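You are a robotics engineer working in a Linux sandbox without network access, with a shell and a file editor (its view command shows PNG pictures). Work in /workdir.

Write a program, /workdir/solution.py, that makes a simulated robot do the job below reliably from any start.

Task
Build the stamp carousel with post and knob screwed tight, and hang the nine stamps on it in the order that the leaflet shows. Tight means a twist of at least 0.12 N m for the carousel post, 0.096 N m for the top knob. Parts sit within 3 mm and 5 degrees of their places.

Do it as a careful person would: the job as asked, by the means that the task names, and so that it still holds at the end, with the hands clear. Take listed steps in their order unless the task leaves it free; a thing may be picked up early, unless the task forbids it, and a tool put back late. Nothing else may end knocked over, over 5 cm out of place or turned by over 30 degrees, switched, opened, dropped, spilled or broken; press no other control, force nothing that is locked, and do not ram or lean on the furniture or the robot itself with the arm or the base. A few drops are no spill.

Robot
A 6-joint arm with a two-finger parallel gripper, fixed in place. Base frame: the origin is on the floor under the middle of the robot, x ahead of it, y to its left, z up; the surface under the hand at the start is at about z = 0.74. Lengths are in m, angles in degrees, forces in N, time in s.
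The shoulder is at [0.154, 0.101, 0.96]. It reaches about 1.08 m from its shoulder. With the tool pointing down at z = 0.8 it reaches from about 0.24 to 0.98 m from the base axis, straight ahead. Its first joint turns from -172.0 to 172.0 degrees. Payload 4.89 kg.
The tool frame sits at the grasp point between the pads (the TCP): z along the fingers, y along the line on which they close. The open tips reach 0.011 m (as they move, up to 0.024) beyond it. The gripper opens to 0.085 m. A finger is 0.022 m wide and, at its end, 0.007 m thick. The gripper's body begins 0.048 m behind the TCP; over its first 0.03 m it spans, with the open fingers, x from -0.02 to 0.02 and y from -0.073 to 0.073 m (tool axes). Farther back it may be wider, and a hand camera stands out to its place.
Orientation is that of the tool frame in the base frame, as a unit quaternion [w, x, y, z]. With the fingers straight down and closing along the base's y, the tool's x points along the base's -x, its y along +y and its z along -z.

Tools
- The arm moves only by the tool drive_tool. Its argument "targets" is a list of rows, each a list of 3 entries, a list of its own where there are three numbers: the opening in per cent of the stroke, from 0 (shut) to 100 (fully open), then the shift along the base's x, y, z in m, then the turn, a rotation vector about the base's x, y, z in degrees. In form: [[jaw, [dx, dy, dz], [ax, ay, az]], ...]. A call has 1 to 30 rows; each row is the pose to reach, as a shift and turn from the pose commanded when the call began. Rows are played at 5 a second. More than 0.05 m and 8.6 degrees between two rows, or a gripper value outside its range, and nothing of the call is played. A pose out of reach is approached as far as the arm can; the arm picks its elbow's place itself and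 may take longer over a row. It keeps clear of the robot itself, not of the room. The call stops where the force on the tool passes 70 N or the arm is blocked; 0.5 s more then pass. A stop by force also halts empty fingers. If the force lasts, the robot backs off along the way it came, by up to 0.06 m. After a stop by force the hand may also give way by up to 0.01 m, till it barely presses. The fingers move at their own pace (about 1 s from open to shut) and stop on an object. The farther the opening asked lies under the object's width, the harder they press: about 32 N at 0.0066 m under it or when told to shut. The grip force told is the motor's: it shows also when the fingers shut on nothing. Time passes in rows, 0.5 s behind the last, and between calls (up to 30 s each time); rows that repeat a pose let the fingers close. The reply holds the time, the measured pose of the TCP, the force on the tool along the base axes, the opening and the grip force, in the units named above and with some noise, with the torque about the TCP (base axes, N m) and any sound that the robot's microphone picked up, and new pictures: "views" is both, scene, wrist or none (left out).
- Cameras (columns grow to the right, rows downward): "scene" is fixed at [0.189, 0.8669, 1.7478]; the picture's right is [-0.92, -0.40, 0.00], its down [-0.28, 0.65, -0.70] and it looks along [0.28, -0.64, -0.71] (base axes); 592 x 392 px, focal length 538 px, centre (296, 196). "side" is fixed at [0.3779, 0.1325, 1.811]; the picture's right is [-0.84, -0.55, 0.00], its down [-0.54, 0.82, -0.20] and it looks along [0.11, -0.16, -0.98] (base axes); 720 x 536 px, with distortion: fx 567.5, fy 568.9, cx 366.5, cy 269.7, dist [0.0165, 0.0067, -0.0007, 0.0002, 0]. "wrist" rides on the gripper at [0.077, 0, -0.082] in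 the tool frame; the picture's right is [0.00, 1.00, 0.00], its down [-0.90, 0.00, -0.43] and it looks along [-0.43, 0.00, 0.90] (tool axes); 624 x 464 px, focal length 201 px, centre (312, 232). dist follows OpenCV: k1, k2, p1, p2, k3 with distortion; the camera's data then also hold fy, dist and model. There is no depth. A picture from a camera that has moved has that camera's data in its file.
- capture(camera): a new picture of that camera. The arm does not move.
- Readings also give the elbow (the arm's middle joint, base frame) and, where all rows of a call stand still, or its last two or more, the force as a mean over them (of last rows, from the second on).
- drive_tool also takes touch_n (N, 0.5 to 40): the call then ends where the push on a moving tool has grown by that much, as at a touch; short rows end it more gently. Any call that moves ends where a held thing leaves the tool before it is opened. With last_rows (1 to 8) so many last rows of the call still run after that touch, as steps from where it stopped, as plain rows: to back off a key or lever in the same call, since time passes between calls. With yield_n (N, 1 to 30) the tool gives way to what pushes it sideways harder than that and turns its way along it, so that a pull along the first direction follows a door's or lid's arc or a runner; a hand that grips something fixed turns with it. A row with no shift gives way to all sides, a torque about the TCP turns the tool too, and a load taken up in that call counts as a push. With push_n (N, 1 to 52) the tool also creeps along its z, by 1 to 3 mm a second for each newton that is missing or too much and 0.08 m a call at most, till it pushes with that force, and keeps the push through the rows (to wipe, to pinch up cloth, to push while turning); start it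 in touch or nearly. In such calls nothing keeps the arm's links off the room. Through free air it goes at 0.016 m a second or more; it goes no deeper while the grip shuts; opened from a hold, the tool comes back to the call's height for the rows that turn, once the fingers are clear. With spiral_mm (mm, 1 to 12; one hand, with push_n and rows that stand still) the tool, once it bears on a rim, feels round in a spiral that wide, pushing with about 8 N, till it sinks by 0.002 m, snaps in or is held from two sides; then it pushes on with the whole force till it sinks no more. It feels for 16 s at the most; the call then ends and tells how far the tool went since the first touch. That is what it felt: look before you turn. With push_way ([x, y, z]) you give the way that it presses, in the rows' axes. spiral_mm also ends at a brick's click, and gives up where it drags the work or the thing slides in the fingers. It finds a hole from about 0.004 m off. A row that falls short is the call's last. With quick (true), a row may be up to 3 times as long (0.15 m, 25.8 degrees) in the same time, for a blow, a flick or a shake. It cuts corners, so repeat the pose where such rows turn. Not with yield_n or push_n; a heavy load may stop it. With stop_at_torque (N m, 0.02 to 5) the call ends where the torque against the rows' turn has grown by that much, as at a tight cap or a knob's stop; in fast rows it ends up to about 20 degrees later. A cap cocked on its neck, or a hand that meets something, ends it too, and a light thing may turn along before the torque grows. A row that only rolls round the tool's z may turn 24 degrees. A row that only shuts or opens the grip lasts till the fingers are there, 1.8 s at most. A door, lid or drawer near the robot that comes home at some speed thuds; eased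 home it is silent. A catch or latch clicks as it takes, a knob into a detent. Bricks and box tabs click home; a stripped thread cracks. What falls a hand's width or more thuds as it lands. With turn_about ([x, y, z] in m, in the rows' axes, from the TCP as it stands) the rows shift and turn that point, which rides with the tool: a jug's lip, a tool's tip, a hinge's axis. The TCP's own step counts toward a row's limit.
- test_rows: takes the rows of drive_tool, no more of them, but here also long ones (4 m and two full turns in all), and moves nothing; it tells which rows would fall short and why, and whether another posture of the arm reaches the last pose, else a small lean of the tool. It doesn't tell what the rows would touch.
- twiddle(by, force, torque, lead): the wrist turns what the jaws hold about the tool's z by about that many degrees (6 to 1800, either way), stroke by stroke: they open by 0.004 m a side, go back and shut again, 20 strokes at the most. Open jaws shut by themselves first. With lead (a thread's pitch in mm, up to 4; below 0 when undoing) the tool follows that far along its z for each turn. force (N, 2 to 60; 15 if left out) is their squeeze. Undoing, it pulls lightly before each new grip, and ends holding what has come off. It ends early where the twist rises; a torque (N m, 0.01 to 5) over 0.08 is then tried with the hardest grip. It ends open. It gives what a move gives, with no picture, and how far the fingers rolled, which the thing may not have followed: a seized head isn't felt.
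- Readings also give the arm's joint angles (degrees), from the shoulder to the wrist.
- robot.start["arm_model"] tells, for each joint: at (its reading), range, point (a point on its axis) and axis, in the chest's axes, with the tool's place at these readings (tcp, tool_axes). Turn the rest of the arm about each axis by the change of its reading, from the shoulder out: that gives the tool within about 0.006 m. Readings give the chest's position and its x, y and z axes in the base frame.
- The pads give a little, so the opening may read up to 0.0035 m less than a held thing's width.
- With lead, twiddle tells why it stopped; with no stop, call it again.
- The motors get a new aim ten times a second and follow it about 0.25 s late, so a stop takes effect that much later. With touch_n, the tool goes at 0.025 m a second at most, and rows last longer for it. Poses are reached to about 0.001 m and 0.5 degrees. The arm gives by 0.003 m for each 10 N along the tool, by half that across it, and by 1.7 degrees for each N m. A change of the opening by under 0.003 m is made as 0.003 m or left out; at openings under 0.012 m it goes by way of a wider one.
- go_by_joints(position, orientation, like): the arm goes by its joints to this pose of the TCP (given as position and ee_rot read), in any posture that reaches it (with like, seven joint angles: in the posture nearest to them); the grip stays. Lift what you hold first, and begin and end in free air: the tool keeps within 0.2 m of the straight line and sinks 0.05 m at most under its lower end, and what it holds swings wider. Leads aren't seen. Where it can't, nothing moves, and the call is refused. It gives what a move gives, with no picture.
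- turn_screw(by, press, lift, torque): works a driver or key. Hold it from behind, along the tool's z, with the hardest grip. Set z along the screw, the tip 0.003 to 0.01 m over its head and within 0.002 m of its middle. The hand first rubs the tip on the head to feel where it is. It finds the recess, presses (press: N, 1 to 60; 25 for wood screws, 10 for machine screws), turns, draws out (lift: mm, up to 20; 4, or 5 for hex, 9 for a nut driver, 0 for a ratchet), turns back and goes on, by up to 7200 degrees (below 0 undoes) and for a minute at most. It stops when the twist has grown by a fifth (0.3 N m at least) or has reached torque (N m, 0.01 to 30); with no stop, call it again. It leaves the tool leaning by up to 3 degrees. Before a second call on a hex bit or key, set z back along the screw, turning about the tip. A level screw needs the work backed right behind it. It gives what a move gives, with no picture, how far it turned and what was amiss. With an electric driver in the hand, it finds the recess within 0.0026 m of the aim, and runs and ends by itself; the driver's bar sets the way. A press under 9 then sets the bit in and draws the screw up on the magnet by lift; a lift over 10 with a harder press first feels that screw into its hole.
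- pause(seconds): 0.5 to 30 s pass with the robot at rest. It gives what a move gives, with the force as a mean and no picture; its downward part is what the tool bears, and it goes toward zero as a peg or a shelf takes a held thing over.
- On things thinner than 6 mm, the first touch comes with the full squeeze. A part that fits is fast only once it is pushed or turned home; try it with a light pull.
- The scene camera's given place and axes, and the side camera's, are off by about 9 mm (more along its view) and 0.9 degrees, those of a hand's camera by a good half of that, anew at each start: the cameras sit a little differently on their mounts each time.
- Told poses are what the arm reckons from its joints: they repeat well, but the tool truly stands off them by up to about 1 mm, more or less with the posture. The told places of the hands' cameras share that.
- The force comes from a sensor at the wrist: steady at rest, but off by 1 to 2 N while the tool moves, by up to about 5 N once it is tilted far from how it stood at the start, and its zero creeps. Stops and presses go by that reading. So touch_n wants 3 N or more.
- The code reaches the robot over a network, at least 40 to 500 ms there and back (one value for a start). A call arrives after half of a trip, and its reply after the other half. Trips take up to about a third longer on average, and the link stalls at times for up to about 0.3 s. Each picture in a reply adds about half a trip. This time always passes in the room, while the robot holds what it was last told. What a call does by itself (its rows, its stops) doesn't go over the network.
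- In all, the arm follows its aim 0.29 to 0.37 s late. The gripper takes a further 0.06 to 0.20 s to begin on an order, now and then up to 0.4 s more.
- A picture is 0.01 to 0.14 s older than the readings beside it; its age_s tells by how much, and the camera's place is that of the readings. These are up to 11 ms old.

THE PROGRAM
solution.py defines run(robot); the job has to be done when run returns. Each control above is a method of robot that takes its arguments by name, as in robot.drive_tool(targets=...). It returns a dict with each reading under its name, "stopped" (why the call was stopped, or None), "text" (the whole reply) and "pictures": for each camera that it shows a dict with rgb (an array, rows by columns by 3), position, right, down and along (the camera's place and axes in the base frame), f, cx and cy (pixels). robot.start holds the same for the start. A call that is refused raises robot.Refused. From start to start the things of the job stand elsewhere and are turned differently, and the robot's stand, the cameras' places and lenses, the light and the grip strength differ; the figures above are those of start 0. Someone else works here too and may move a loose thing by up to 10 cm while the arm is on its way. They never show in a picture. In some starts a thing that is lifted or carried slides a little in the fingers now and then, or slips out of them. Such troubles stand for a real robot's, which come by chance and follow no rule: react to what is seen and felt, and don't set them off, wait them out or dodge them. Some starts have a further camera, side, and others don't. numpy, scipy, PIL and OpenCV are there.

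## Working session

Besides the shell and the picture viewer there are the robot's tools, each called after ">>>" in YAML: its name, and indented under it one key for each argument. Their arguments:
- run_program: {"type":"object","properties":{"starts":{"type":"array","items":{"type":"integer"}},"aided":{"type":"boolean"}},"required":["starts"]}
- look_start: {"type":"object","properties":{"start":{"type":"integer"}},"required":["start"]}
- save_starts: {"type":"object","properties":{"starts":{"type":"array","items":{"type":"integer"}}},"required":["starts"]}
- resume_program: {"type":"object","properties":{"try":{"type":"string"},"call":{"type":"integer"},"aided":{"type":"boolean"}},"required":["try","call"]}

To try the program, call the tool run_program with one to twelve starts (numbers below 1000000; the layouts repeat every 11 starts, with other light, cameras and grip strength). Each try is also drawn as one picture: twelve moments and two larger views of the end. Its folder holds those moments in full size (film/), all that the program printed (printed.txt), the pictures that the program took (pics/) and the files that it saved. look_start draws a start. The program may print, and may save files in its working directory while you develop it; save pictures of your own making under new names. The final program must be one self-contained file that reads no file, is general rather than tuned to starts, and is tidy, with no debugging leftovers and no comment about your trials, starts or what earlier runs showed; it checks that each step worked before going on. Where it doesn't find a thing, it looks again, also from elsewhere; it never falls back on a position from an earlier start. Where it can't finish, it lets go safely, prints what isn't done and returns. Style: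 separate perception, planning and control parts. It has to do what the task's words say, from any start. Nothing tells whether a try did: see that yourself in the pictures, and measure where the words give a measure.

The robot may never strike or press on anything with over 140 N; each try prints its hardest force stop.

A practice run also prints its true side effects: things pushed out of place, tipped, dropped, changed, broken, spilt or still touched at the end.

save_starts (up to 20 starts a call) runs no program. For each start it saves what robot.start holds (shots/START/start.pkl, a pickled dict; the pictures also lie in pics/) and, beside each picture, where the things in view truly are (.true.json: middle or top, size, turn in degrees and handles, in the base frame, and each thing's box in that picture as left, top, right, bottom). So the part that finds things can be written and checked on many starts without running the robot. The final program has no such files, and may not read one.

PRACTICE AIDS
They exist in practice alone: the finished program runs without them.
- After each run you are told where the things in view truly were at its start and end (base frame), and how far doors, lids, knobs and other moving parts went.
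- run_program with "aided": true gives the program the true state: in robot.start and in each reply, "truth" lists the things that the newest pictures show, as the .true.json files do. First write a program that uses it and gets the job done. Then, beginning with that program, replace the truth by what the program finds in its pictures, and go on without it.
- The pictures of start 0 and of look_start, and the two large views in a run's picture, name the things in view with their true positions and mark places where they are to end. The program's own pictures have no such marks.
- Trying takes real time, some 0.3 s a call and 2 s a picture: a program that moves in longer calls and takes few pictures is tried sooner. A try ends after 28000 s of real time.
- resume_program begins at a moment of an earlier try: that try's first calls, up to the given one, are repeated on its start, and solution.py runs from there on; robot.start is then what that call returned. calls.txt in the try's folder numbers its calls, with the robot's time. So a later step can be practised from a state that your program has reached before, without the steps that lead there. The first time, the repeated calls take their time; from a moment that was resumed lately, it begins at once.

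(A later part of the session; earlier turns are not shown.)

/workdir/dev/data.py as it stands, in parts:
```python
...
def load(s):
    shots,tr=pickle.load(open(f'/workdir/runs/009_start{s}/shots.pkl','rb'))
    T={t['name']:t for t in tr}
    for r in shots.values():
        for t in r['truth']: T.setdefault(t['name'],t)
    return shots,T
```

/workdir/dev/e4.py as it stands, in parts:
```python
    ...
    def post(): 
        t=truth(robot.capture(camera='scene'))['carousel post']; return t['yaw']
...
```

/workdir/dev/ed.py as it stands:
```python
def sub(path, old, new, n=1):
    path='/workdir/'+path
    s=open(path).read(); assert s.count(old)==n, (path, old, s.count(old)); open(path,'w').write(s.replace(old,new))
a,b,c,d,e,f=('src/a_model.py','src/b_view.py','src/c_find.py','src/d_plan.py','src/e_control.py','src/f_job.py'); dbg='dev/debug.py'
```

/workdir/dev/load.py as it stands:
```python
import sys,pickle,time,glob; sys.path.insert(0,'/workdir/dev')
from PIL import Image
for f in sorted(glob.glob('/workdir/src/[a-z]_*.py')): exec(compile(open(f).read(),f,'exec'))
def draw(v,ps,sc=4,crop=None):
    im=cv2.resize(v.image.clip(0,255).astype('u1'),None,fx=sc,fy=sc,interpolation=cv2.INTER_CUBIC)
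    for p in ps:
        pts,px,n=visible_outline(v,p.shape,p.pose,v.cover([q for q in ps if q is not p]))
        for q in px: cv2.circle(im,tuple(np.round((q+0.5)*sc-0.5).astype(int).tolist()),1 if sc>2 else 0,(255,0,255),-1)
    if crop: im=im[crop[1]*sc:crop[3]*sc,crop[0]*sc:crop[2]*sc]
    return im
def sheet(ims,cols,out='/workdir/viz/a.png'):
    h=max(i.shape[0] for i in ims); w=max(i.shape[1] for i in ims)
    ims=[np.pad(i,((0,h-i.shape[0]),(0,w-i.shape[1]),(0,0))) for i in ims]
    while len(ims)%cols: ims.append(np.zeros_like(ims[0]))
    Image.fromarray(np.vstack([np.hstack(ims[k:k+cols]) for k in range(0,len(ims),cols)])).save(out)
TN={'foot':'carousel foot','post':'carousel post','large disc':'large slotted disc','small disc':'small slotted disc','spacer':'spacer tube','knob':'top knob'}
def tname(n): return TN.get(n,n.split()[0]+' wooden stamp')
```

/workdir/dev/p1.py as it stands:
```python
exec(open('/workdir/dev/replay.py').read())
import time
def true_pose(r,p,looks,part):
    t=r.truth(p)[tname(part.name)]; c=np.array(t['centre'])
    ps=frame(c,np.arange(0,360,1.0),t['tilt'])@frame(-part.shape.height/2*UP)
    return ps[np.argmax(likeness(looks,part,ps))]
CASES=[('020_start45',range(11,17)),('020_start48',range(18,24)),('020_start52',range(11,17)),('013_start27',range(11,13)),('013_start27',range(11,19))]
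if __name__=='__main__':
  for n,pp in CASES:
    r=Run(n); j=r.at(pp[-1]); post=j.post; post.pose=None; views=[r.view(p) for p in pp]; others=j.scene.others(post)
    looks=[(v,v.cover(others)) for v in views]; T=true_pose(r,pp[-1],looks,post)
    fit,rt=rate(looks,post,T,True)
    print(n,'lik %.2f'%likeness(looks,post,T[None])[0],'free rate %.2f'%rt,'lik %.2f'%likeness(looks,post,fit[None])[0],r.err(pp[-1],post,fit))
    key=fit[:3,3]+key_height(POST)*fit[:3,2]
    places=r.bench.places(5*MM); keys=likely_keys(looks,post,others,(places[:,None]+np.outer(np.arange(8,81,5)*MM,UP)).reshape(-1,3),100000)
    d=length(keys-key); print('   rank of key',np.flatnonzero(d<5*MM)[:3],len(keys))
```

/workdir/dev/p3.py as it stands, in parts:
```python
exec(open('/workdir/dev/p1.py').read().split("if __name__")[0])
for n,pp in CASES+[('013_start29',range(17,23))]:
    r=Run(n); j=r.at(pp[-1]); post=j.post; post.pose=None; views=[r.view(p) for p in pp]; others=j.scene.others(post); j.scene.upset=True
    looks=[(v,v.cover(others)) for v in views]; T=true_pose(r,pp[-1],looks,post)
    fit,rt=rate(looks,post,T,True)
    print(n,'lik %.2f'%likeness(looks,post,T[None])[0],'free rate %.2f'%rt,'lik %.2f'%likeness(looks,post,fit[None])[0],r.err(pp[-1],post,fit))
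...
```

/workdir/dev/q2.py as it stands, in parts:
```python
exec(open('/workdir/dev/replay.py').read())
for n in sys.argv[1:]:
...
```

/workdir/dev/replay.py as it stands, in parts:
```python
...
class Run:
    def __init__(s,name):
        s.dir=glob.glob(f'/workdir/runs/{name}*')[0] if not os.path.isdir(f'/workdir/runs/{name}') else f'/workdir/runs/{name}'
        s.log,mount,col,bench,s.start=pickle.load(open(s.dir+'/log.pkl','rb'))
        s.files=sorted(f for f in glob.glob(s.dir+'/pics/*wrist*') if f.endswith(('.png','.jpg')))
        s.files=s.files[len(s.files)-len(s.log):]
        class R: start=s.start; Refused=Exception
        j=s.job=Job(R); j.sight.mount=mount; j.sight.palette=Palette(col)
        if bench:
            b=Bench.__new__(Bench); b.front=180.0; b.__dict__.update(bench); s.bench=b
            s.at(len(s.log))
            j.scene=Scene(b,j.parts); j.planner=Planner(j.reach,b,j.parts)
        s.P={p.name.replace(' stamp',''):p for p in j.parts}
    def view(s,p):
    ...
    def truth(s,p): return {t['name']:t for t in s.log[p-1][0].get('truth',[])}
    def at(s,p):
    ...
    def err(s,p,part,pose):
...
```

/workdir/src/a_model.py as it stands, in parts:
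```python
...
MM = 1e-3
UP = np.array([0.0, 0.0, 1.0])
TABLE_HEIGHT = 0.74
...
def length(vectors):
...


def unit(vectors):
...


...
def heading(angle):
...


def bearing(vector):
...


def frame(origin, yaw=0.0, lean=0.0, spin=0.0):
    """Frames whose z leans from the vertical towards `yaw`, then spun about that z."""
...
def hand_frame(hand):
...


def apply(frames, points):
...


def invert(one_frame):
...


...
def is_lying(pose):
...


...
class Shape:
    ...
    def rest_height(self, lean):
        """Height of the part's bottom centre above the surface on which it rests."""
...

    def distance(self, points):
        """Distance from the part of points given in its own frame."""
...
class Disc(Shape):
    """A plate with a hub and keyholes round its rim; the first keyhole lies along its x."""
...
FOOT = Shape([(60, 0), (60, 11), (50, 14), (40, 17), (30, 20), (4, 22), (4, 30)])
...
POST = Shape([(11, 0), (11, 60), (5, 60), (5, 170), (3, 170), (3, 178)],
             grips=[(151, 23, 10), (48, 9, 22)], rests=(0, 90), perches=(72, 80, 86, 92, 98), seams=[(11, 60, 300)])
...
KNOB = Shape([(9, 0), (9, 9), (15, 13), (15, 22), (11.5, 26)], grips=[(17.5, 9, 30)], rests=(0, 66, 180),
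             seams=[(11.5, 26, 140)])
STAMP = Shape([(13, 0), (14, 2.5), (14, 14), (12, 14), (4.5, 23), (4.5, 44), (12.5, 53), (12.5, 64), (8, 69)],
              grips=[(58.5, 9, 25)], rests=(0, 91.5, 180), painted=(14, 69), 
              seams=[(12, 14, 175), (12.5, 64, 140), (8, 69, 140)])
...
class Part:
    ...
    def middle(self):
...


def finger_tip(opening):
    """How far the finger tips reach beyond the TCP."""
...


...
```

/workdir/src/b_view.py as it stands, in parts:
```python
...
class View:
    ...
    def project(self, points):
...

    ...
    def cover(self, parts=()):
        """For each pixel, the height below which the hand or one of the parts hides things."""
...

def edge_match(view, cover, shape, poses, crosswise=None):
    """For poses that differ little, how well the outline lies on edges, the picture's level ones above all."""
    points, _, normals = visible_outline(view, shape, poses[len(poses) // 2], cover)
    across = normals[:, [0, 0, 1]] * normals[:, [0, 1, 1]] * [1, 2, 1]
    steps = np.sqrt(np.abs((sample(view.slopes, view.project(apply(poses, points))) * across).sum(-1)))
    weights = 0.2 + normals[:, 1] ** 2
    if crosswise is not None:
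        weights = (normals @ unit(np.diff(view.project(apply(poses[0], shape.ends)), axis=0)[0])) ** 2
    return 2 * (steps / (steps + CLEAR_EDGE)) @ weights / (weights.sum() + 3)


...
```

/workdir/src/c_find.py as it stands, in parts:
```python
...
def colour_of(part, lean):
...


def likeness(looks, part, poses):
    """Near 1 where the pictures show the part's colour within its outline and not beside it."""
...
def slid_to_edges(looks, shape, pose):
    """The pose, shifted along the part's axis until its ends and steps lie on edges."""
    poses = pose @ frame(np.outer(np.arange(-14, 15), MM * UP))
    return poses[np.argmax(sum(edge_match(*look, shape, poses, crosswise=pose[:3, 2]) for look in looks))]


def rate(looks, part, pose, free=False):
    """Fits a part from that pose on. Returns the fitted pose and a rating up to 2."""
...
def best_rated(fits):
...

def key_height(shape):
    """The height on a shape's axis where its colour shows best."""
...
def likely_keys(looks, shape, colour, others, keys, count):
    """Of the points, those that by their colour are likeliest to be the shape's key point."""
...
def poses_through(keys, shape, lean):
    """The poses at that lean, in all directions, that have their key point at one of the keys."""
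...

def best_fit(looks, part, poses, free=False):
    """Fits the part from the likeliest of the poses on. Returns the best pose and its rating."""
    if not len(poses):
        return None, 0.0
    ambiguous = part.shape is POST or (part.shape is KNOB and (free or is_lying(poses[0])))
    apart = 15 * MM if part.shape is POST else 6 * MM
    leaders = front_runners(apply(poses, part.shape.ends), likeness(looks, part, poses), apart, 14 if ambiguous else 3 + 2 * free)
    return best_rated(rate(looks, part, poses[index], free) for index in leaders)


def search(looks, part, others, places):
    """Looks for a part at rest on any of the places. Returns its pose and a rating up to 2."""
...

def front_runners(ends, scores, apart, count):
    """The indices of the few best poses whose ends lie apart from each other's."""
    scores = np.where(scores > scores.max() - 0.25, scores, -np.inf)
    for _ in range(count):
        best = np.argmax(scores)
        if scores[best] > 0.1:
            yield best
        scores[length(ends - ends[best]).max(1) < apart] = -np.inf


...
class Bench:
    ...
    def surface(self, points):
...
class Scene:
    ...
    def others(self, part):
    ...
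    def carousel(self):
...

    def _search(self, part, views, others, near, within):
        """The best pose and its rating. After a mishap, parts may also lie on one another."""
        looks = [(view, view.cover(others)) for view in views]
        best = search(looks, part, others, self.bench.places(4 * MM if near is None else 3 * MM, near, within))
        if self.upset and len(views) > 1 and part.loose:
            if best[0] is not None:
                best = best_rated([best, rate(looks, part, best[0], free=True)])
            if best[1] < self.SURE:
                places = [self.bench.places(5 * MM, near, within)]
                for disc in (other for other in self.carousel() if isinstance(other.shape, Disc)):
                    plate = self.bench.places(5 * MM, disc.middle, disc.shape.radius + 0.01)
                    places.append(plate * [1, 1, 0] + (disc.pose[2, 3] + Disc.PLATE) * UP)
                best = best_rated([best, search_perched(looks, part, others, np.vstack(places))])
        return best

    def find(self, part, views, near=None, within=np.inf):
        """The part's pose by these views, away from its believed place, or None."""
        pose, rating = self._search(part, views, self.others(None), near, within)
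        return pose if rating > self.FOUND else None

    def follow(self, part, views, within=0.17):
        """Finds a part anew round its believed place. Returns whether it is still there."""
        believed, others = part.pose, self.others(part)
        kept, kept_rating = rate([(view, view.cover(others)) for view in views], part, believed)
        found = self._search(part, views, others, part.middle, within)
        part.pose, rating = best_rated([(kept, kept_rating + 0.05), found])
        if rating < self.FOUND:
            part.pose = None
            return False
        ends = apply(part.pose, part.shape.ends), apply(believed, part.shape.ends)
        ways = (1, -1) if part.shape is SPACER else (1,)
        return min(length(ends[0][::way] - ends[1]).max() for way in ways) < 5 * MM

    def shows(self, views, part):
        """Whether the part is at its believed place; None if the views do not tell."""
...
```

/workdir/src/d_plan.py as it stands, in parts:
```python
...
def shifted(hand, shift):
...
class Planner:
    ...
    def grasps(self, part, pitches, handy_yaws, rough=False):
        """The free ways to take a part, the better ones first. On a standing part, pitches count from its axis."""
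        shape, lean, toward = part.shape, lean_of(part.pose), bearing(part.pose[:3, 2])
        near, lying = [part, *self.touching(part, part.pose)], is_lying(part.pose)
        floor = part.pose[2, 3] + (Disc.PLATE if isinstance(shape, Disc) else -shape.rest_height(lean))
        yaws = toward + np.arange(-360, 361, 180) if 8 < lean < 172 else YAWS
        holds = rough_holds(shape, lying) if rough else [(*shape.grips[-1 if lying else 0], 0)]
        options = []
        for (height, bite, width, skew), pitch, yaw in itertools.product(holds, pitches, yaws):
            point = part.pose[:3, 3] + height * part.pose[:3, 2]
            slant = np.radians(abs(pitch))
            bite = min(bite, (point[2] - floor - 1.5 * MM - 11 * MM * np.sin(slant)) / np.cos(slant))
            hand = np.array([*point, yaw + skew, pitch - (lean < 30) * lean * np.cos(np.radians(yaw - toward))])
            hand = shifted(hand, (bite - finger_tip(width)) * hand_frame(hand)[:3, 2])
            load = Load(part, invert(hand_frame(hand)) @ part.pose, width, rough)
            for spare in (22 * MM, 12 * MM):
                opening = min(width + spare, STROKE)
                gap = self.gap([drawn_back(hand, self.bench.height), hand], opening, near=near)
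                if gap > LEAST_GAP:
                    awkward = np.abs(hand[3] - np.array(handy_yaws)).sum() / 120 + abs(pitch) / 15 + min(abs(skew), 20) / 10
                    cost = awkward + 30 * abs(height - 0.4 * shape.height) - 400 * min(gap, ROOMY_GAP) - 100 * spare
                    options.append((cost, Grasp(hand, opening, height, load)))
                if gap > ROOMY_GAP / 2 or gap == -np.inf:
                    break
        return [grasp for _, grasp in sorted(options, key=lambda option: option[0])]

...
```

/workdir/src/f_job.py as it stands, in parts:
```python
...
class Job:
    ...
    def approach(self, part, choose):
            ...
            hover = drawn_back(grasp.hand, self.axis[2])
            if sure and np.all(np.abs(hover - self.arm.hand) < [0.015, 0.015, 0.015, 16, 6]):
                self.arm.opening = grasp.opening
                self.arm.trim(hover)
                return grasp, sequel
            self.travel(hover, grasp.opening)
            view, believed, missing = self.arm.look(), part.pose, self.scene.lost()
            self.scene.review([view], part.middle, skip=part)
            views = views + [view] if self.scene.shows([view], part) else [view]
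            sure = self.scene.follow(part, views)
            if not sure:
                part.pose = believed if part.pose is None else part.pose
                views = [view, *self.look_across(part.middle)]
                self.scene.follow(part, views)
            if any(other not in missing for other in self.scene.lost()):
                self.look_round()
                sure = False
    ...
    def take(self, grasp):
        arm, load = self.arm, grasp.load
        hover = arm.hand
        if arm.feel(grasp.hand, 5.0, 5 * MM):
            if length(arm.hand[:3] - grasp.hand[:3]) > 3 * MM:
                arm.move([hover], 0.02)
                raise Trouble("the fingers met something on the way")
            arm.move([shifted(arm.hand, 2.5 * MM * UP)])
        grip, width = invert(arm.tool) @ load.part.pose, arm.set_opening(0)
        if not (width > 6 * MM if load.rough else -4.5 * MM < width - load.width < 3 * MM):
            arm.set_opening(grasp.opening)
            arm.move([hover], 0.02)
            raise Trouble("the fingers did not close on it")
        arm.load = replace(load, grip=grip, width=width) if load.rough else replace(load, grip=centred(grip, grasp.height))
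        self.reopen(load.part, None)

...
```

```bash
cd /workdir && cat > /tmp/e7.py <<'E'
exec(open('/workdir/dev/ed.py').read())
sub(b,'''def edge_match(view, cover, shape, poses, crosswise=None):
    """For poses that differ little, how well the outline lies on edges, the picture's level ones above all."""
''','''def edge_match(view, cover, shape, poses, way=(0, 1)):
    """For poses that differ little, how well the outline lies on edges, above all those across a way in the picture."""
''')
sub(b,'''    weights = 0.2 + normals[:, 1] ** 2
    if crosswise is not None:
        weights = (normals @ unit(np.diff(view.project(apply(poses[0], shape.ends)), axis=0)[0])) ** 2
''','''    weights = 0.2 + (normals @ way) ** 2
''')
sub(c,'''    return poses[np.argmax(sum(edge_match(*look, shape, poses, crosswise=pose[:3, 2]) for look in looks))]
''','''    ways = [unit(np.subtract(*view.project(apply(pose, shape.ends)))) for view, _ in looks]
    return poses[np.argmax(sum(edge_match(*look, shape, poses, way) for look, way in zip(looks, ways)))]
''')
E
python3 /tmp/e7.py && python3 dev/p3.py | grep search; grep -n "spacer" runs/020_start46/log.txt | cut -c1-210 | head -50
```

```text
   search 1.35 [0.6044, -0.0269, 0.7642] lean 100 ERR [-1.6, 1.1, 1.2] tilt 99 17.4s
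   search 1.83 [0.7359, -0.0622, 0.7621] lean 98 ERR [1.9, -3.2, 1.1] tilt 97 5.7s
   search 1.96 [0.8379, -0.1731, 0.7569] lean 94 ERR [-0.1, 0.9, 1.9] tilt 93 4.8s
   search 1.34 [0.6689, -0.1026, 0.7677] lean 83 ERR [-0.1, -1.6, 0.7] tilt 83 8.3s
   search 1.41 [0.6686, -0.1022, 0.7676] lean 83 ERR [-0.4, -1.2, 0.6] tilt 83 19.7s
   search 1.30 [0.6781, 0.2045, 0.835] lean 0 ERR [1.1, -1.5, -0.0] tilt 0 15.2s
14:  45.9 c19 p9  find spacer 9 1.65 [0.5802, -0.0128, 0.7803] lean 0.0 ERR [0.2, -0.8, -0.7] tilt 0 yaw -80.0
44: 308.1 c82 p17  find spacer 1 1.09 [0.6954, -0.0745, 0.7803] lean 0.0 ERR [115.4, -62.5, -0.7] tilt 0 yaw -80.0
51: 341.0 c95 p20  follow spacer 1 False 1.80 [0.5805, -0.0123, 0.7803] lean 0.0 ERR [0.5, -0.3, -0.7] tilt 0 yaw -80.0
52: 349.1 c98 p21  follow spacer 2 True 1.64 [0.5806, -0.0127, 0.7803] lean 0.0 ERR [0.6, -0.7, -0.7] tilt 0 yaw -80.0
53: 353.4 c100 p22  follow spacer 3 True 1.65 [0.5809, -0.0136, 0.7803] lean 0.0 ERR [0.9, -1.6, -0.7] tilt 0 yaw -80.0
54: 365.1 c105 p22  took spacer [0.581, -0.014, 0.811, -60.0, -0.0]  off [-0.5, 0.1, 0.1] 0.0237 [0.2, -0.1, 0.0]
55: 365.1 c105 p22  set_down spacer 0
56: 370.5 c107 p23  grip spacer 0.90 d [3.2, 0.2, 3.6] th -5.1 w 0.0237 [0.5474, 0.1321, 0.8016] lean 5.0 ERR [0.4, 0.1, -4.4] tilt 1 yaw -80.0
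57: 375.1 c109 p23    drive_tool spacer [0.5497, 0.1266, 0.812] [0.4, -0.5, 0.3] 0.0237 stopped in row 9: the force on the tool changed by as much a  [] 
58: 380.1 c112 p24  follow spacer 1 True 1.48 [0.5464, 0.1319, 0.7803] lean 0.0 ERR [0.4, -1.1, -0.7] tilt 0 yaw -80.0
163: 943.8 c338 p82 == spacer
164: 948.3 c340 p83  follow spacer 1 True 1.60 [0.5477, 0.132, 0.7803] lean 0.0 ERR [1.7, -1.0, -0.7] tilt 0 yaw -80.0
165: 956.5 c343 p83  took spacer [0.548, 0.132, 0.811, 0.0, 0.0]  off [0.0, -0.4, -0.8] 0.023 [0.4, -0.5, 0.6]
167: 963.0 c345 p83 INJECTED DROP spacer [0.487, -0.051, 0.987, -0.229, 0.001]
168: 963.0 c345 p83 RECOVER <run_path>.Trouble: it slipped out of the fingers ['mount_spacer', 'slip_on', 'travel', 'move', '_play']
176: 989.9 c355 p87 LOOK_ROUND ['spacer']
177:1004.4 c360 p89  find spacer 6 1.76 [0.4581, -0.0988, 0.7494] lean 94.0 ERR [0.1, -0.8, -1.6] tilt 90 yaw -3.0
178:1004.4 c360 p89 == spacer
179:1011.2 c362 p90  follow spacer 1 True 1.59 [0.4582, -0.1004, 0.7491] lean 87.9 ERR [0.2, -2.4, -1.9] tilt 90 yaw -3.0
181:1025.2 c368 p90 RECOVER <run_path>.Trouble: the fingers met something on the way ['mount_spacer', 'fetch', 'take']
189:1054.3 c378 p95  follow spacer 5 True 1.80 [0.4583, -0.0992, 0.7489] lean 88.7 ERR [0.3, -1.2, -2.1] tilt 90 yaw -3.0
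191:1065.1 c382 p97 == spacer
192:1071.0 c384 p98  follow spacer 1 True 1.62 [0.4582, -0.1005, 0.7476] lean 87.5 ERR [0.2, -2.5, -3.4] tilt 90 yaw -3.0
194:1085.0 c390 p98 RECOVER <run_path>.Trouble: the fingers met something on the way ['mount_spacer', 'fetch', 'take']
202:1114.2 c400 p103  follow spacer 5 True 1.73 [0.4583, -0.0991, 0.7486] lean 88.4 ERR [0.3, -1.1, -2.4] tilt 90 yaw -3.0
204:1124.9 c404 p105 == spacer
205:1130.8 c406 p106  follow spacer 1 True 1.69 [0.458, -0.1007, 0.7475] lean 87.7 ERR [0.0, -2.7, -3.5] tilt 90 yaw -3.0
207:1144.9 c412 p106 RECOVER <run_path>.Trouble: the fingers met something on the way ['mount_spacer', 'fetch', 'take']
215:1174.0 c422 p111  follow spacer 5 True 1.75 [0.4581, -0.0993, 0.7486] lean 88.4 ERR [0.1, -1.3, -2.4] tilt 90 yaw -3.0
217:1184.7 c426 p113 == spacer
218:1190.7 c428 p114  follow spacer 1 True 1.69 [0.458, -0.1008, 0.7475] lean 87.4 ERR [-0.0, -2.8, -3.5] tilt 90 yaw -3.0
220:1204.7 c434 p114 RECOVER <run_path>.Trouble: the fingers met something on the way ['mount_spacer', 'fetch', 'take']
228:1233.5 c444 p119  follow spacer 5 True 1.75 [0.4581, -0.0995, 0.7486] lean 88.2 ERR [0.1, -1.5, -2.4] tilt 90 yaw -3.0
230:1244.3 c448 p121 == spacer
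231:1250.2 c450 p122  follow spacer 1 True 1.63 [0.4582, -0.1007, 0.7473] lean 87.4 ERR [0.2, -2.7, -3.7] tilt 90 yaw -3.0
232:1254.7 c452 p123  follow spacer 2 False 1.81 [0.4209, 0.0116, 0.8072] lean 8.4 ERR [-37.1, 109.6, 56.2] tilt 90 yaw -3.0
233:1263.2 c455 p124  follow spacer 2 False 1.69 [0.4587, -0.0989, 0.7495] lean 89.4 ERR [0.7, -0.9, -1.5] tilt 90 yaw -3.0
234:1269.5 c457 p125  follow spacer 3 True 1.70 [0.4586, -0.0986, 0.749] lean 87.9 ERR [0.6, -0.6, -2.0] tilt 90 yaw -3.0
236:1285.2 c464 p125  took spacer [0.457, -0.127, 0.763, -93.51, -35.932]  off [0.0, -2.0, 3.9] 0.0237 [-0.3, -1.0, 0.3]
237:1285.2 c464 p125  set_down spacer 0
238:1293.5 c467 p126  grip spacer 0.95 d [0.8, 0.2, 1.2] th 0.2 w 0.0237 [0.5024, -0.0353, 0.8037] lean 0.3 ERR [-0.6, -2.3, -1.3] tilt 2 yaw -102.0
239:1297.9 c469 p126    drive_tool spacer [0.5113, -0.0195, 0.8132] [-0.3, 0.4, 0.3] 0.0237 stopped in row 9: the force on the tool changed by as much a  [] 
240:1302.9 c472 p127  follow spacer 1 True 1.79 [0.5024, -0.0348, 0.7803] lean 0.0 ERR [-1.6, -3.8, -0.7] tilt 0 yaw -102.0
241:1307.7 c474 p128  follow spacer 1 True 1.63 [0.5043, -0.0322, 0.7803] lean 0.0 ERR [0.3, -1.2, -0.7] tilt 0 yaw -102.0
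242:1318.5 c479 p128  took spacer [0.504, -0.032, 0.811, -120.0, 0.0]  off [0.2, 0.2, 0.7] 0.0237 [-0.3, -0.6, 0.3]
243:1328.0 c482 p129  grip spacer 0.70 d [0.4, -0.9, 1.1] th -0.7 w 0.0237 [0.6482, -0.1003, 0.9968] lean 0.7 ERR [1.2, -0.3, -2.2] tilt 1 yaw 18.0
244:1332.0 c484 p129    drive_tool spacer [0.6488, -0.0985, 1.0025] [0.5, 0.7, -1.0] 0.0237 stopped in row 7: the force on the tool changed by as much a  [] 
245:1333.1 c485 p130  grip spacer 0.98 d [-1.0, -0.2, 0.8] th 0.1 w 0.0237 [0.6493, -0.0996, 0.9689] lean 0.1 ERR [2.3, -1.6, -3.1] tilt 1 yaw 18.0
246:1346.3 c486 p130    drive_tool spacer [0.6493, -0.0985, 0.9234] [-0.2, 0.6, -0.9] 0.0237   [] chest axes: [[1.0, 0.0, 0.0], [0.0, 1.0, 0.0], [0.0, 0.0, 1.0]]
247:1348.0 c487 p130    drive_tool spacer [0.6491, -0.0985, 0.9142] [-0.2, -0.2, 1.1] 0.0237 stopped in row 5: the force on the tool changed by as much a  [] 
```

```bash
cd /workdir && cat > dev/d1.py <<'E'
# after-drop search over logged recoveries
exec(open('/workdir/dev/replay.py').read())
import re
for dname in sorted(sum([glob.glob(f'/workdir/runs/{a}*') for a in sys.argv[1:]],[])):
    if not os.path.exists(dname+'/log.pkl'): continue
    L=open(dname+'/log.txt').read().split('\n'); r=None; part=None
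    for l in L:
        m=re.search(r'== (.*)',l) or re.search(r'took (.*?) \[',l)
        if m: part=m.group(1)
        m=re.search(r' p(\d+) RECOVER.*slipped',l)
        if m:
            p0=int(m.group(1)); r=r or Run(os.path.basename(dname))
            if p0+6>len(r.log): continue
            j=r.at(p0+6); q=r.P[part.replace(' stamp','')]; q.pose=None; j.scene.upset=True
            views=[r.view(p) for p in range(p0+1,p0+7)]; t=time.time()
            pose,rt=j.scene._search(q,views,j.scene.others(q),None,np.inf)
            pt=[p for p in range(p0+1,p0+7) if tname(q.name) in r.truth(p)]
            print(os.path.basename(dname),p0,q.name,'%.2f'%rt,r.err(pt[-1] if pt else p0+6,q,pose),'%.0fs'%(time.time()-t),flush=True)
E
python3 dev/d1.py 020 019 015 > /tmp/d1_before.txt 2>&1; cat /tmp/d1_before.txt
```

```text
015_start25 28 green stamp 1.42 [0.5528, 0.2521, 0.7555] lean 95 ERR [0.8, -1.9, -0.5] tilt 97 3s
015_start25 54 small disc 1.82 [0.7058, -0.2176, 0.7562] lean 0 ERR [-0.2, -1.6, 0.2] tilt 0 0s
015_start26 66 purple stamp 1.67 [0.6197, -0.0844, 0.7808] lean 0 ERR [-0.3, -0.4, 0.8] tilt 0 1s
015_start27 47 small disc 1.86 [0.5673, -0.3643, 0.7564] lean 0 ERR [-0.7, -0.3, 0.4] tilt 0 0s
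015_start31 31 yellow stamp 1.50 [0.7556, -0.2297, 0.7802] lean 0 ERR [0.6, -0.7, 0.2] tilt 0 4s
019_start40 33 blue stamp 1.75 [0.7193, -0.3873, 0.7752] lean 0 ERR [1.3, 0.7, 1.2] tilt 0 1s
019_start42 63 white stamp 1.48 [0.6086, 0.2835, 0.7591] lean 92 ERR [0.6, 0.5, 0.1] tilt 92 5s
020_start44 20 teal stamp 1.80 [0.4982, -0.0786, 0.7797] lean 0 ERR [0.2, -0.6, -0.3] tilt 0 1s
020_start44 31 large disc 1.43 [0.5559, 0.0342, 0.8187] lean 52 ERR [-1.1, 0.2, -0.3] tilt 52 3s
020_start45 10 post 1.35 [0.6044, -0.0269, 0.7642] lean 100 ERR [-1.6, 1.1, 1.2] tilt 99 13s
020_start46 25 large disc 1.28 [0.6704, -0.0188, 0.7975] lean 30 ERR [-0.6, -0.8, 0.5] tilt 30 3s
020_start46 40 blue stamp 1.46 [0.7686, -0.137, 0.7798] lean 0 ERR [0.6, 0.0, -0.2] tilt 0 3s
020_start46 53 yellow stamp 1.58 [0.6205, -0.2517, 0.7798] lean 0 ERR [0.5, -0.7, -0.2] tilt 0 1s
020_start46 63 orange stamp 1.71 [0.5103, 0.0112, 0.7798] lean 0 ERR [0.3, -0.8, -0.2] tilt 0 1s
020_start46 73 red stamp 1.73 [0.4867, -0.3377, 0.7798] lean 0 ERR [0.7, -0.7, -0.2] tilt 0 1s
020_start46 83 spacer 1.76 [0.4581, -0.0988, 0.7494] lean 94 ERR [0.1, -0.8, -1.6] tilt 90 1s
020_start46 132 small disc 1.83 [0.6866, -0.3257, 0.7553] lean 0 ERR [0.6, -1.7, -0.7] tilt 0 1s
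020_start46 158 pink stamp 1.76 [0.5406, -0.0054, 0.7798] lean 0 ERR [0.6, -1.4, -0.2] tilt 0 1s
020_start47 11 post 1.71 [0.8428, -0.1627, 0.8354] lean 0 ERR [0.8, 1.3, 0.4] tilt 0 4s
020_start47 37 yellow stamp 0.60 [1.1033, 0.0809, 0.784] lean 128 ERR [426.3, 401.9, 4.0] tilt 0 3s
020_start47 47 orange stamp 0.79 [0.7666, -0.22, 0.7579] lean 92 ERR [38.6, -106.0, -11.1] tilt 72 3s
020_start47 342 green stamp 1.45 [0.7103, -0.5372, 0.8288] lean 126 ERR [-146.7, -385.2, 69.8] tilt 92 4s
020_start47 402 red stamp 0.74 [0.8448, 0.3618, 0.7749] lean 0 ERR [75.8, 261.8, 15.9] tilt 92 4s
020_start47 417 spacer 0.75 [0.7422, -0.342, 0.7805] lean 29 ERR [86.2, -478.0, 23.5] tilt 90 5s
020_start47 432 small disc 0.52 [0.6429, -0.0224, 0.738] lean 1 ERR [-79.1, 120.6, -48.0] tilt 31 4s
020_start47 450 knob 0.96 [1.1807, 0.1603, 0.8063] lean 76 ERR [435.7, 432.3, 47.3] tilt 0 5s
020_start47 475 pink stamp 0.93 [0.7732, 0.3472, 0.7749] lean 0 ERR [222.2, 213.2, 18.9] tilt 97 4s
020_start48 10 post 1.76 [0.742, -0.0638, 0.8347] lean 0 ERR [0.0, -0.8, -0.3] tilt 0 4s
020_start48 17 post 1.83 [0.7359, -0.0622, 0.7621] lean 98 ERR [1.9, -3.2, 1.1] tilt 97 5s
020_start52 10 post 1.96 [0.8379, -0.1731, 0.7569] lean 94 ERR [-0.1, 0.9, 1.9] tilt 93 4s
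```

```bash
cd /workdir && ls runs/020_start47/pics | grep -c "wrist.*\(png\|jpg\)"; ls runs/020_start47/pics | head -4; ls runs/020_start47/pics | tail -3; python3 -c "
import pickle;print(len(pickle.load(open('runs/020_start47/log.pkl','rb'))[0]))"; sed -n 62,100p runs/020_start46/log.txt | cut -c1-200
```

```text
494
000_scene.json
000_scene.png
000_side.json
000_side.png
989_wrist.png
998_wrist.json
998_wrist.png
493
 403.8 c122 p25 INJECTED DROP large disc [0.656, -0.077, 1.0, -60.402, -32.274]
 403.8 c122 p25 RECOVER <run_path>.Trouble: it slipped out of the fingers ['mount_large_disc', 'slip_on', 'travel', 'move', '_play']
 427.7 c131 p29  carousel 4 True [0.6477, -0.0995, 0.7603] lean 0.0 ERR [0.7, -1.5, -0.7] tilt 0 yaw -90.0
 427.7 c131 p29 LOOK_ROUND ['large disc']
 440.9 c136 p31  find large disc 6 1.28 [0.6704, -0.0188, 0.7975] lean 30.1 spin -2.8 ERR [-0.6, -0.8, 0.5] tilt 30 yaw -95.0
 440.9 c136 p31 == large disc
 448.0 c138 p32  follow large disc 1 True 0.70 [0.6707, -0.0186, 0.7974] lean 30.2 spin -2.8 ERR [-0.3, -0.6, 0.4] tilt 30 yaw -95.0
 454.7 c140 p32  took large disc [0.673, -0.011, 0.819, 75.147, -15.094]  off [-0.0, -0.4, -0.2] 0.0285 [-1.1, 0.6, -0.5]
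 454.7 c140 p32  set_down large disc 0
 462.4 c143 p33  grip large disc 0.95 d [-0.1, -1.0, -0.1] th 0.1 w 0.0285 [0.698, 0.0994, 0.7807] lean 0.3 spin -20.5 ERR [0.0, -0.6, -0.3] tilt 0 yaw -111.0
 467.2 c145 p33    drive_tool large disc [0.695, 0.097, 0.7785] [-0.1, -0.1, -0.9] 0.0285 stopped in row 9: the force on the tool changed by as much a  [] 
 472.3 c148 p34  follow large disc 1 True 1.77 [0.6981, 0.1003, 0.7553] lean 0.0 spin -21.4 ERR [0.1, -0.7, -0.7] tilt 0 yaw -111.0
 477.1 c150 p35  follow large disc 1 True 1.87 [0.6974, 0.0995, 0.7553] lean 0.0 spin -21.3 ERR [-0.6, -1.5, -0.7] tilt 0 yaw -111.0
 486.1 c153 p35  took large disc [0.701, 0.106, 0.775, 60.0, -32.0]  off [-0.1, 0.6, 0.4] 0.0285 [-1.5, 1.4, 0.7]
 493.8 c156 p36  grip large disc 0.95 d [-0.6, -1.1, -1.0] th 0.2 w 0.0285 [0.6494, -0.1003, 0.974] lean 0.3 spin -0.4 ERR [0.4, -0.3, -0.0] tilt 0 yaw -162.0
 507.4 c161 p36    drive_tool large disc [0.6531, -0.0972, 0.8582] [0.5, -0.5, -4.0] 0.0285 stopped in row 14: the force on the tool changed by as much   [] 
 507.4 c161 p36  seated [-0.5, 0.2, 1.3] [0.653, -0.097, 0.858, 9.467, -32.155]
 512.4 c164 p37  turn large disc 0 0.1 true 0
 512.4 c164 p37  measure large disc 1 1.88 [-0.2, 0.0, 2.0] [0.6477, -0.0995, 0.8373] lean 0.0 spin 0.1 ERR [0.7, -0.5, -0.7] tilt 0 yaw -162.0
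 512.4 c164 p37 == blue stamp
 516.6 c166 p38  follow blue stamp 1 False 1.78 [0.7945, -0.2723, 0.7738] lean 0.0 ERR [3.5, -1.3, -6.2] tilt 0 yaw 59.0
 524.5 c169 p39  follow blue stamp 2 False 1.61 [0.7914, -0.2718, 0.7798] lean 0.0 ERR [0.4, -0.8, -0.2] tilt 0 yaw 59.0
 528.5 c171 p40  follow blue stamp 3 True 1.58 [0.7913, -0.2719, 0.7798] lean 0.0 ERR [0.3, -0.9, -0.2] tilt 0 yaw 59.0
 539.5 c176 p40  took blue stamp [0.791, -0.272, 0.818, 90.0, -0.0]  off [0.2, -0.4, 0.1] 0.0243 [0.1, 0.3, 0.0]
 543.0 c177 p40    drive_tool None [0.7616, -0.0963, 0.9387] [0.1, -0.4, -0.1] 0.0333   ['heard: thud'] 
 545.2 c178 p40 INJECTED DROP blue stamp [0.762, -0.097, 0.938, 99.245, -0.1]
 545.2 c178 p40 RECOVER <run_path>.Trouble: it slipped out of the fingers ['hang', 'travel', 'move', '_play']
 568.3 c187 p44  carousel 4 True [0.6471, -0.0994, 0.7603] lean 0.0 ERR [0.1, -1.4, -0.7] tilt 0 yaw -90.0
 568.3 c187 p44  turn large disc 0 -0.1 true 0
 568.3 c187 p44 LOOK_ROUND ['blue stamp']
 581.8 c192 p46  find blue stamp 6 1.46 [0.7686, -0.137, 0.7798] lean 0.0 ERR [0.6, 0.0, -0.2] tilt 0 yaw 46.0
 581.8 c192 p46 == blue stamp
 589.4 c194 p47  follow blue stamp 1 True 1.80 [0.768, -0.1379, 0.7798] lean 0.0 ERR [0.0, -0.9, -0.2] tilt 0 yaw 46.0
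 600.3 c199 p47  took blue stamp [0.768, -0.138, 0.818, 0.0, 0.0]  off [0.1, -0.3, 0.4] 0.0253 [-0.3, 0.1, 0.2]
 608.0 c202 p48  grip blue stamp 0.73 d [-0.7, 1.1, -0.8] th 0.3 w 0.0253 [0.6151, 0.0034, 0.8302] lean 0.4 ERR [1.1, -0.6, 0.2] tilt 2 yaw -27.0
 624.0 c210 p49  turn large disc 1 1.0 true 1
 624.0 c210 p49  measure blue stamp 1 1.85 [0.7, 0.1, -1.0] [0.6243, -0.0333, 0.8183] lean 0.0 ERR [-0.7, -1.3, -0.7] tilt 1 yaw -27.0
 624.0 c210 p49 == green stamp
 628.4 c212 p50  follow green stamp 1 True 1.60 [0.528, 0.1958, 0.7798] lean 0.0 ERR [1.0, -1.2, -0.2] tilt 0 yaw -90.0
```

```bash
cd /workdir && sed -i "s|s.files=sorted(f for f in glob.glob(s.dir+'/pics/\*wrist\*') if f.endswith(('.png','.jpg')))|s.files=sorted((f for f in glob.glob(s.dir+'/pics/*wrist*') if f.endswith(('.png','.jpg'))),key=lambda f:int(os.path.basename(f).split('_')[0]))|" dev/replay.py && cat > /tmp/e8.py <<'E'
exec(open('/workdir/dev/ed.py').read())
s=open(c).read()
i=s.index('def best_fit('); k=s.index('def front_runners(')
s=s[:i]+'''def likeliest(looks, part, poses):
    """Of the poses, those that match the part's colour best and differ from each other, best first."""
    apart = 15 * MM if part.shape is POST else 6 * MM
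    if len(poses):
        for index in front_runners(apply(poses, part.shape.ends), likeness(looks, part, poses), apart, 40):
            yield poses[index]


def search(looks, part, others, places):
    """Looks for a part at rest on any of the places. Returns its pose and a rating up to 2."""
    shape, starts = part.shape, []
    for lean in shape.rests:
        lift = shape.rest_height(lean) + key_height(shape) * np.cos(np.radians(lean))
        keys = likely_keys(looks, shape, colour_of(part, lean), others, places + lift * UP, 300 if lean % 180 else 3000)
        ambiguous = (shape, lean) == (POST, 0) or (shape is KNOB and lean % 180)
        starts += itertools.islice(likeliest(looks, part, poses_through(keys, shape, lean)), 14 if ambiguous else 3)
    return best_rated(rate(looks, part, start) for start in starts)


def perched_poses(looks, part, others, places):
    """The likeliest poses of a part that lies or leans on other things anywhere over the places."""
    shape, keys = part.shape, places[:, None] + np.outer(np.arange(8, 81, 5) * MM, UP)
    keys = likely_keys(looks, shape, part.colour, others, keys.reshape(-1, 3), 150)
    poses = []
    for lean in shape.perches:
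        leaning = poses_through(keys, shape, lean)
        poses.append(leaning[leaning[:, 2, 3] - shape.rest_height(lean) > places[:, 2].min() - 4 * MM])
    return likeliest(looks, part, np.concatenate(poses))


'''+s[k:]
i=s.index('    def _search('); k=s.index('    def find(')
s=s[:i]+'''    def is_borne(self, shape, pose, others):
        """Whether the table or other parts hold a shape up at that pose, on both sides of its middle."""
        skin = apply(pose, shape.skin) - 3 * MM * UP
        gaps = [skin[:, 2] - self.bench.surface(skin)] + [other.shape.distance(apply(invert(other.pose), skin)) for other in others]
        touches = (skin[np.min(gaps, 0) < 4 * MM] - skin.mean(0)) @ heading(bearing(pose[:3, 2]))
        return touches.min(initial=1) < 10 * MM and touches.max(initial=-1) > -10 * MM

    def lifted(self, shape, pose):
        """The pose, raised as far as it reaches into the table."""
        skin = apply(pose, shape.skin)
        return frame(max(np.max(self.bench.surface(skin) - skin[:, 2]) - 0.5 * MM, 0) * UP) @ pose if is_lying(pose) else pose

    def _stray_poses(self, looks, part, others, near, within):
        """Where a part may have come to lie after a mishap: on other parts, on the discs or down the post."""
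        foot, *mounted = self.carousel()
        places = [self.bench.places(5 * MM, near, within)]
        for disc in (other for other in mounted if isinstance(other.shape, Disc)):
            plate = self.bench.places(5 * MM, disc.middle, disc.shape.radius + 0.01)
            places.append(plate * [1, 1, 0] + (disc.pose[2, 3] + Disc.PLATE) * UP)
        perched = perched_poses(looks, part, others, np.vstack(places))
        poses = sorted(perched, key=lambda pose: not self.is_borne(part.shape, pose, others))[:14 if part.shape is KNOB else 6]
        if part.shape is not STAMP:
            heights = np.arange(FOOT.height - 8 * MM, FOOT.height + POST.height * bool(mounted), 2 * MM)
            poses += itertools.islice(likeliest(looks, part, foot.pose @ frame(np.outer(heights, UP))), 3)
        return poses

    def _search(self, part, views, others, near, within):
        """The best pose and its rating. After a mishap, parts may also lie on one another."""
        def fit_freely(start):
            pose, rating = rate(looks, part, start, free=True)
            return pose, rating - 0.35 * (not self.is_borne(part.shape, pose, others))

        looks = [(view, view.cover(others)) for view in views]
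        best = search(looks, part, others, self.bench.places(4 * MM if near is None else 3 * MM, near, within))
        if self.upset and len(views) > 1 and part.loose:
            if best[0] is not None:
                best = best_rated([best, fit_freely(best[0])])
            if best[1] < self.SURE:
                best = best_rated([best, *map(fit_freely, self._stray_poses(looks, part, others, near, within))])
        return best

'''+s[k:]
open(c,'w').write(s)
sub(c,'return pose if rating > self.FOUND else None','return self.lifted(part.shape, pose) if rating > self.FOUND else None')
sub(c,'''            part.pose = None
            return False
        ends =''','''            part.pose = None
            return False
        part.pose = self.lifted(part.shape, part.pose)
        ends =''')
sub(d,'''        floor = part.pose[2, 3] + (Disc.PLATE if isinstance(shape, Disc) else -shape.rest_height(lean))
''','''        floor = max(part.pose[2, 3] - shape.rest_height(lean), TABLE_HEIGHT) * UP
        floor, upward = (apply(part.pose, Disc.PLATE * UP[None])[0], part.pose[:3, 2]) if isinstance(shape, Disc) else (floor, UP)
''')
sub(d,'''            slant = np.radians(abs(pitch))
            bite = min(bite, (point[2] - floor - 1.5 * MM - 11 * MM * np.sin(slant)) / np.cos(slant))
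            hand = np.array([*point, yaw + skew, pitch - (lean < 30) * lean * np.cos(np.radians(yaw - toward))])
            hand = shifted(hand, (bite - finger_tip(width)) * hand_frame(hand)[:3, 2])
''','''            hand = np.array([*point, yaw + skew, pitch - (lean < 30) * lean * np.cos(np.radians(yaw - toward))])
            across, closing, along = hand_frame(hand)[:3, :3].T
            if -along @ upward < 0.25:
                continue
            under_fingers = self.bench.surface(point + np.outer([-1, 1], (width / 2 + 15 * MM) * closing)).max()
            depth = min((point - floor) @ upward, max(point[2] - under_fingers, 8 * MM)) - 1.5 * MM
            bite = min(bite, (depth - 11 * MM * abs(across @ upward)) / (-along @ upward))
            hand = shifted(hand, (bite - finger_tip(width)) * along)
''')
sub(d,'''        floor = max(part.pose[2, 3] - shape.rest_height(lean), TABLE_HEIGHT) * UP
        floor, upward = (apply(part.pose, Disc.PLATE * UP[None])[0], part.pose[:3, 2]) if isinstance(shape, Disc) else (floor, UP)
''','''        upward = part.pose[:3, 2] if isinstance(shape, Disc) else UP
        floor = part.pose[:3, 3] + (Disc.PLATE if isinstance(shape, Disc) else -shape.rest_height(lean)) * upward
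''')
sub(f,'if length(arm.hand[:3] - grasp.hand[:3]) > 3 * MM:','if length(arm.hand[:3] - grasp.hand[:3]) > 6 * MM:')
sub(f,'views = views + [view] if self.scene.shows([view], part) else [view]','views = [view] if self.scene.shows([view], part) is False else views + [view]')
E
python3 /tmp/e8.py && python3 dev/d1.py 020 019 015 013_start27 2>&1 | cut -c1-130
```

```text
013_start27 10 post 1.43 [0.6684, -0.1023, 0.7674] lean 83 ERR [-0.6, -1.3, 0.4] tilt 83 15s
015_start25 28 green stamp 1.42 [0.5528, 0.2521, 0.7555] lean 95 ERR [0.8, -1.9, -0.5] tilt 97 3s
015_start25 54 small disc 1.82 [0.7058, -0.2176, 0.7562] lean 0 ERR [-0.2, -1.6, 0.2] tilt 0 0s
015_start26 66 purple stamp 1.67 [0.6197, -0.0844, 0.7808] lean 0 ERR [-0.3, -0.4, 0.8] tilt 0 1s
015_start27 47 small disc 1.86 [0.5673, -0.3643, 0.7564] lean 0 ERR [-0.7, -0.3, 0.4] tilt 0 0s
015_start31 31 yellow stamp 1.50 [0.7556, -0.2297, 0.7802] lean 0 ERR [0.6, -0.7, 0.2] tilt 0 4s
019_start40 33 blue stamp 1.75 [0.7193, -0.3873, 0.7752] lean 0 ERR [1.3, 0.7, 1.2] tilt 0 1s
019_start42 63 white stamp 1.48 [0.6086, 0.2835, 0.7591] lean 92 ERR [0.6, 0.5, 0.1] tilt 92 5s
020_start44 20 teal stamp 1.80 [0.4982, -0.0786, 0.7797] lean 0 ERR [0.2, -0.6, -0.3] tilt 0 1s
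020_start44 31 large disc 1.43 [0.5559, 0.0342, 0.8187] lean 52 ERR [-1.1, 0.2, -0.3] tilt 52 4s
020_start45 10 post 1.35 [0.6044, -0.0269, 0.7642] lean 100 ERR [-1.6, 1.1, 1.2] tilt 99 15s
020_start46 25 large disc 1.28 [0.6704, -0.0188, 0.7975] lean 30 ERR [-0.6, -0.8, 0.5] tilt 30 3s
020_start46 40 blue stamp 1.46 [0.7686, -0.137, 0.7798] lean 0 ERR [0.6, 0.0, -0.2] tilt 0 4s
020_start46 53 yellow stamp 1.58 [0.6205, -0.2517, 0.7798] lean 0 ERR [0.5, -0.7, -0.2] tilt 0 1s
020_start46 63 orange stamp 1.71 [0.5103, 0.0112, 0.7798] lean 0 ERR [0.3, -0.8, -0.2] tilt 0 1s
020_start46 73 red stamp 1.73 [0.4867, -0.3377, 0.7798] lean 0 ERR [0.7, -0.7, -0.2] tilt 0 1s
020_start46 83 spacer 1.76 [0.4581, -0.0988, 0.7494] lean 94 ERR [0.1, -0.8, -1.6] tilt 90 1s
020_start46 132 small disc 1.83 [0.6866, -0.3257, 0.7553] lean 0 ERR [0.6, -1.7, -0.7] tilt 0 0s
020_start46 158 pink stamp 1.76 [0.5406, -0.0054, 0.7798] lean 0 ERR [0.6, -1.4, -0.2] tilt 0 1s
020_start47 11 post 1.71 [0.8428, -0.1627, 0.8354] lean 0 ERR [0.8, 1.3, 0.4] tilt 0 4s
020_start47 37 yellow stamp 1.80 [0.6783, -0.3199, 0.7809] lean 0 ERR [1.3, 1.1, 0.9] tilt 0 1s
020_start47 47 orange stamp 0.99 [0.7198, -0.1276, 0.789] lean 16 ERR [-8.2, -13.6, 20.0] tilt 72 4s
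020_start47 342 green stamp 1.14 [0.8584, -0.1503, 0.7598] lean 92 ERR [1.4, 1.7, 0.8] tilt 92 3s
020_start47 402 red stamp 1.70 [0.7701, 0.101, 0.7594] lean 91 ERR [1.1, 1.0, 0.4] tilt 92 1s
020_start47 417 spacer 1.69 [0.6569, 0.1366, 0.7562] lean 89 ERR [0.9, 0.6, -0.8] tilt 90 1s
020_start47 432 small disc 1.71 [0.7233, -0.1429, 0.7866] lean 31 ERR [1.3, 0.1, 0.6] tilt 31 1s
020_start47 450 knob 1.60 [0.7466, -0.2709, 0.7594] lean 0 ERR [1.6, 1.1, 0.4] tilt 0 2s
020_start47 475 pink stamp 1.47 [0.5525, 0.1347, 0.7553] lean 96 ERR [1.5, 0.7, -0.7] tilt 97 4s
020_start48 10 post 1.76 [0.742, -0.0638, 0.8347] lean 0 ERR [0.0, -0.8, -0.3] tilt 0 4s
020_start48 17 post 1.83 [0.7359, -0.0622, 0.7621] lean 98 ERR [1.9, -3.2, 1.1] tilt 97 4s
020_start52 10 post 1.96 [0.8379, -0.1731, 0.7569] lean 94 ERR [-0.1, 0.9, 1.9] tilt 93 4s
```

```bash
cd /workdir && cat > dev/d2.py <<'E'
exec(open('/workdir/dev/replay.py').read())
r=Run('020_start47'); T=r.at(108).stamps['orange'].pose.copy()
j=r.at(53); q=r.P['orange']; q.pose=None; j.scene.upset=True; others=j.scene.others(q)
views=[r.view(p) for p in range(48,56)]; looks=[(v,v.cover(others)) for v in views]
for k in (6,8):
    L=looks[:k]; F,rt=j.scene._search(q,views[:k],others,None,np.inf)
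    print(k,'found %.2f'%rt,r.err(53,q,F),'lik %.2f'%likeness(L,q,F[None])[0],j.scene.is_borne(STAMP,F,others))
    G,rt=rate(L,q,T,True); print('  true %.2f'%rt,r.err(53,q,G),'lik %.2f'%likeness(L,q,G[None])[0],j.scene.is_borne(STAMP,G,others))
q.pose=T; ims=[]
for v in views:
    c=v.project(q.middle).astype(int); h=52; c=np.clip(c,[h,h],[624-h,464-h]); ims.append(draw(v,[q]+others,3,(c[0]-h,c[1]-h,c[0]+h,c[1]+h)))
sheet(ims,4)
E
python3 dev/d2.py
```

```text
6 found 0.99 [0.7198, -0.1276, 0.789] lean 16 ERR [-8.2, -13.6, 20.0] tilt 72 lik 0.56 True
  true 1.58 [0.729, -0.1126, 0.7704] lean 67 ERR [1.0, 1.4, 1.4] tilt 72 lik 0.82 True
8 found 1.35 [0.7227, -0.1251, 0.7895] lean 21 ERR [-5.3, -11.1, 20.5] tilt 72 lik 0.69 True
  true 1.59 [0.729, -0.1127, 0.7706] lean 67 ERR [1.0, 1.3, 1.6] tilt 72 lik 0.82 True
```

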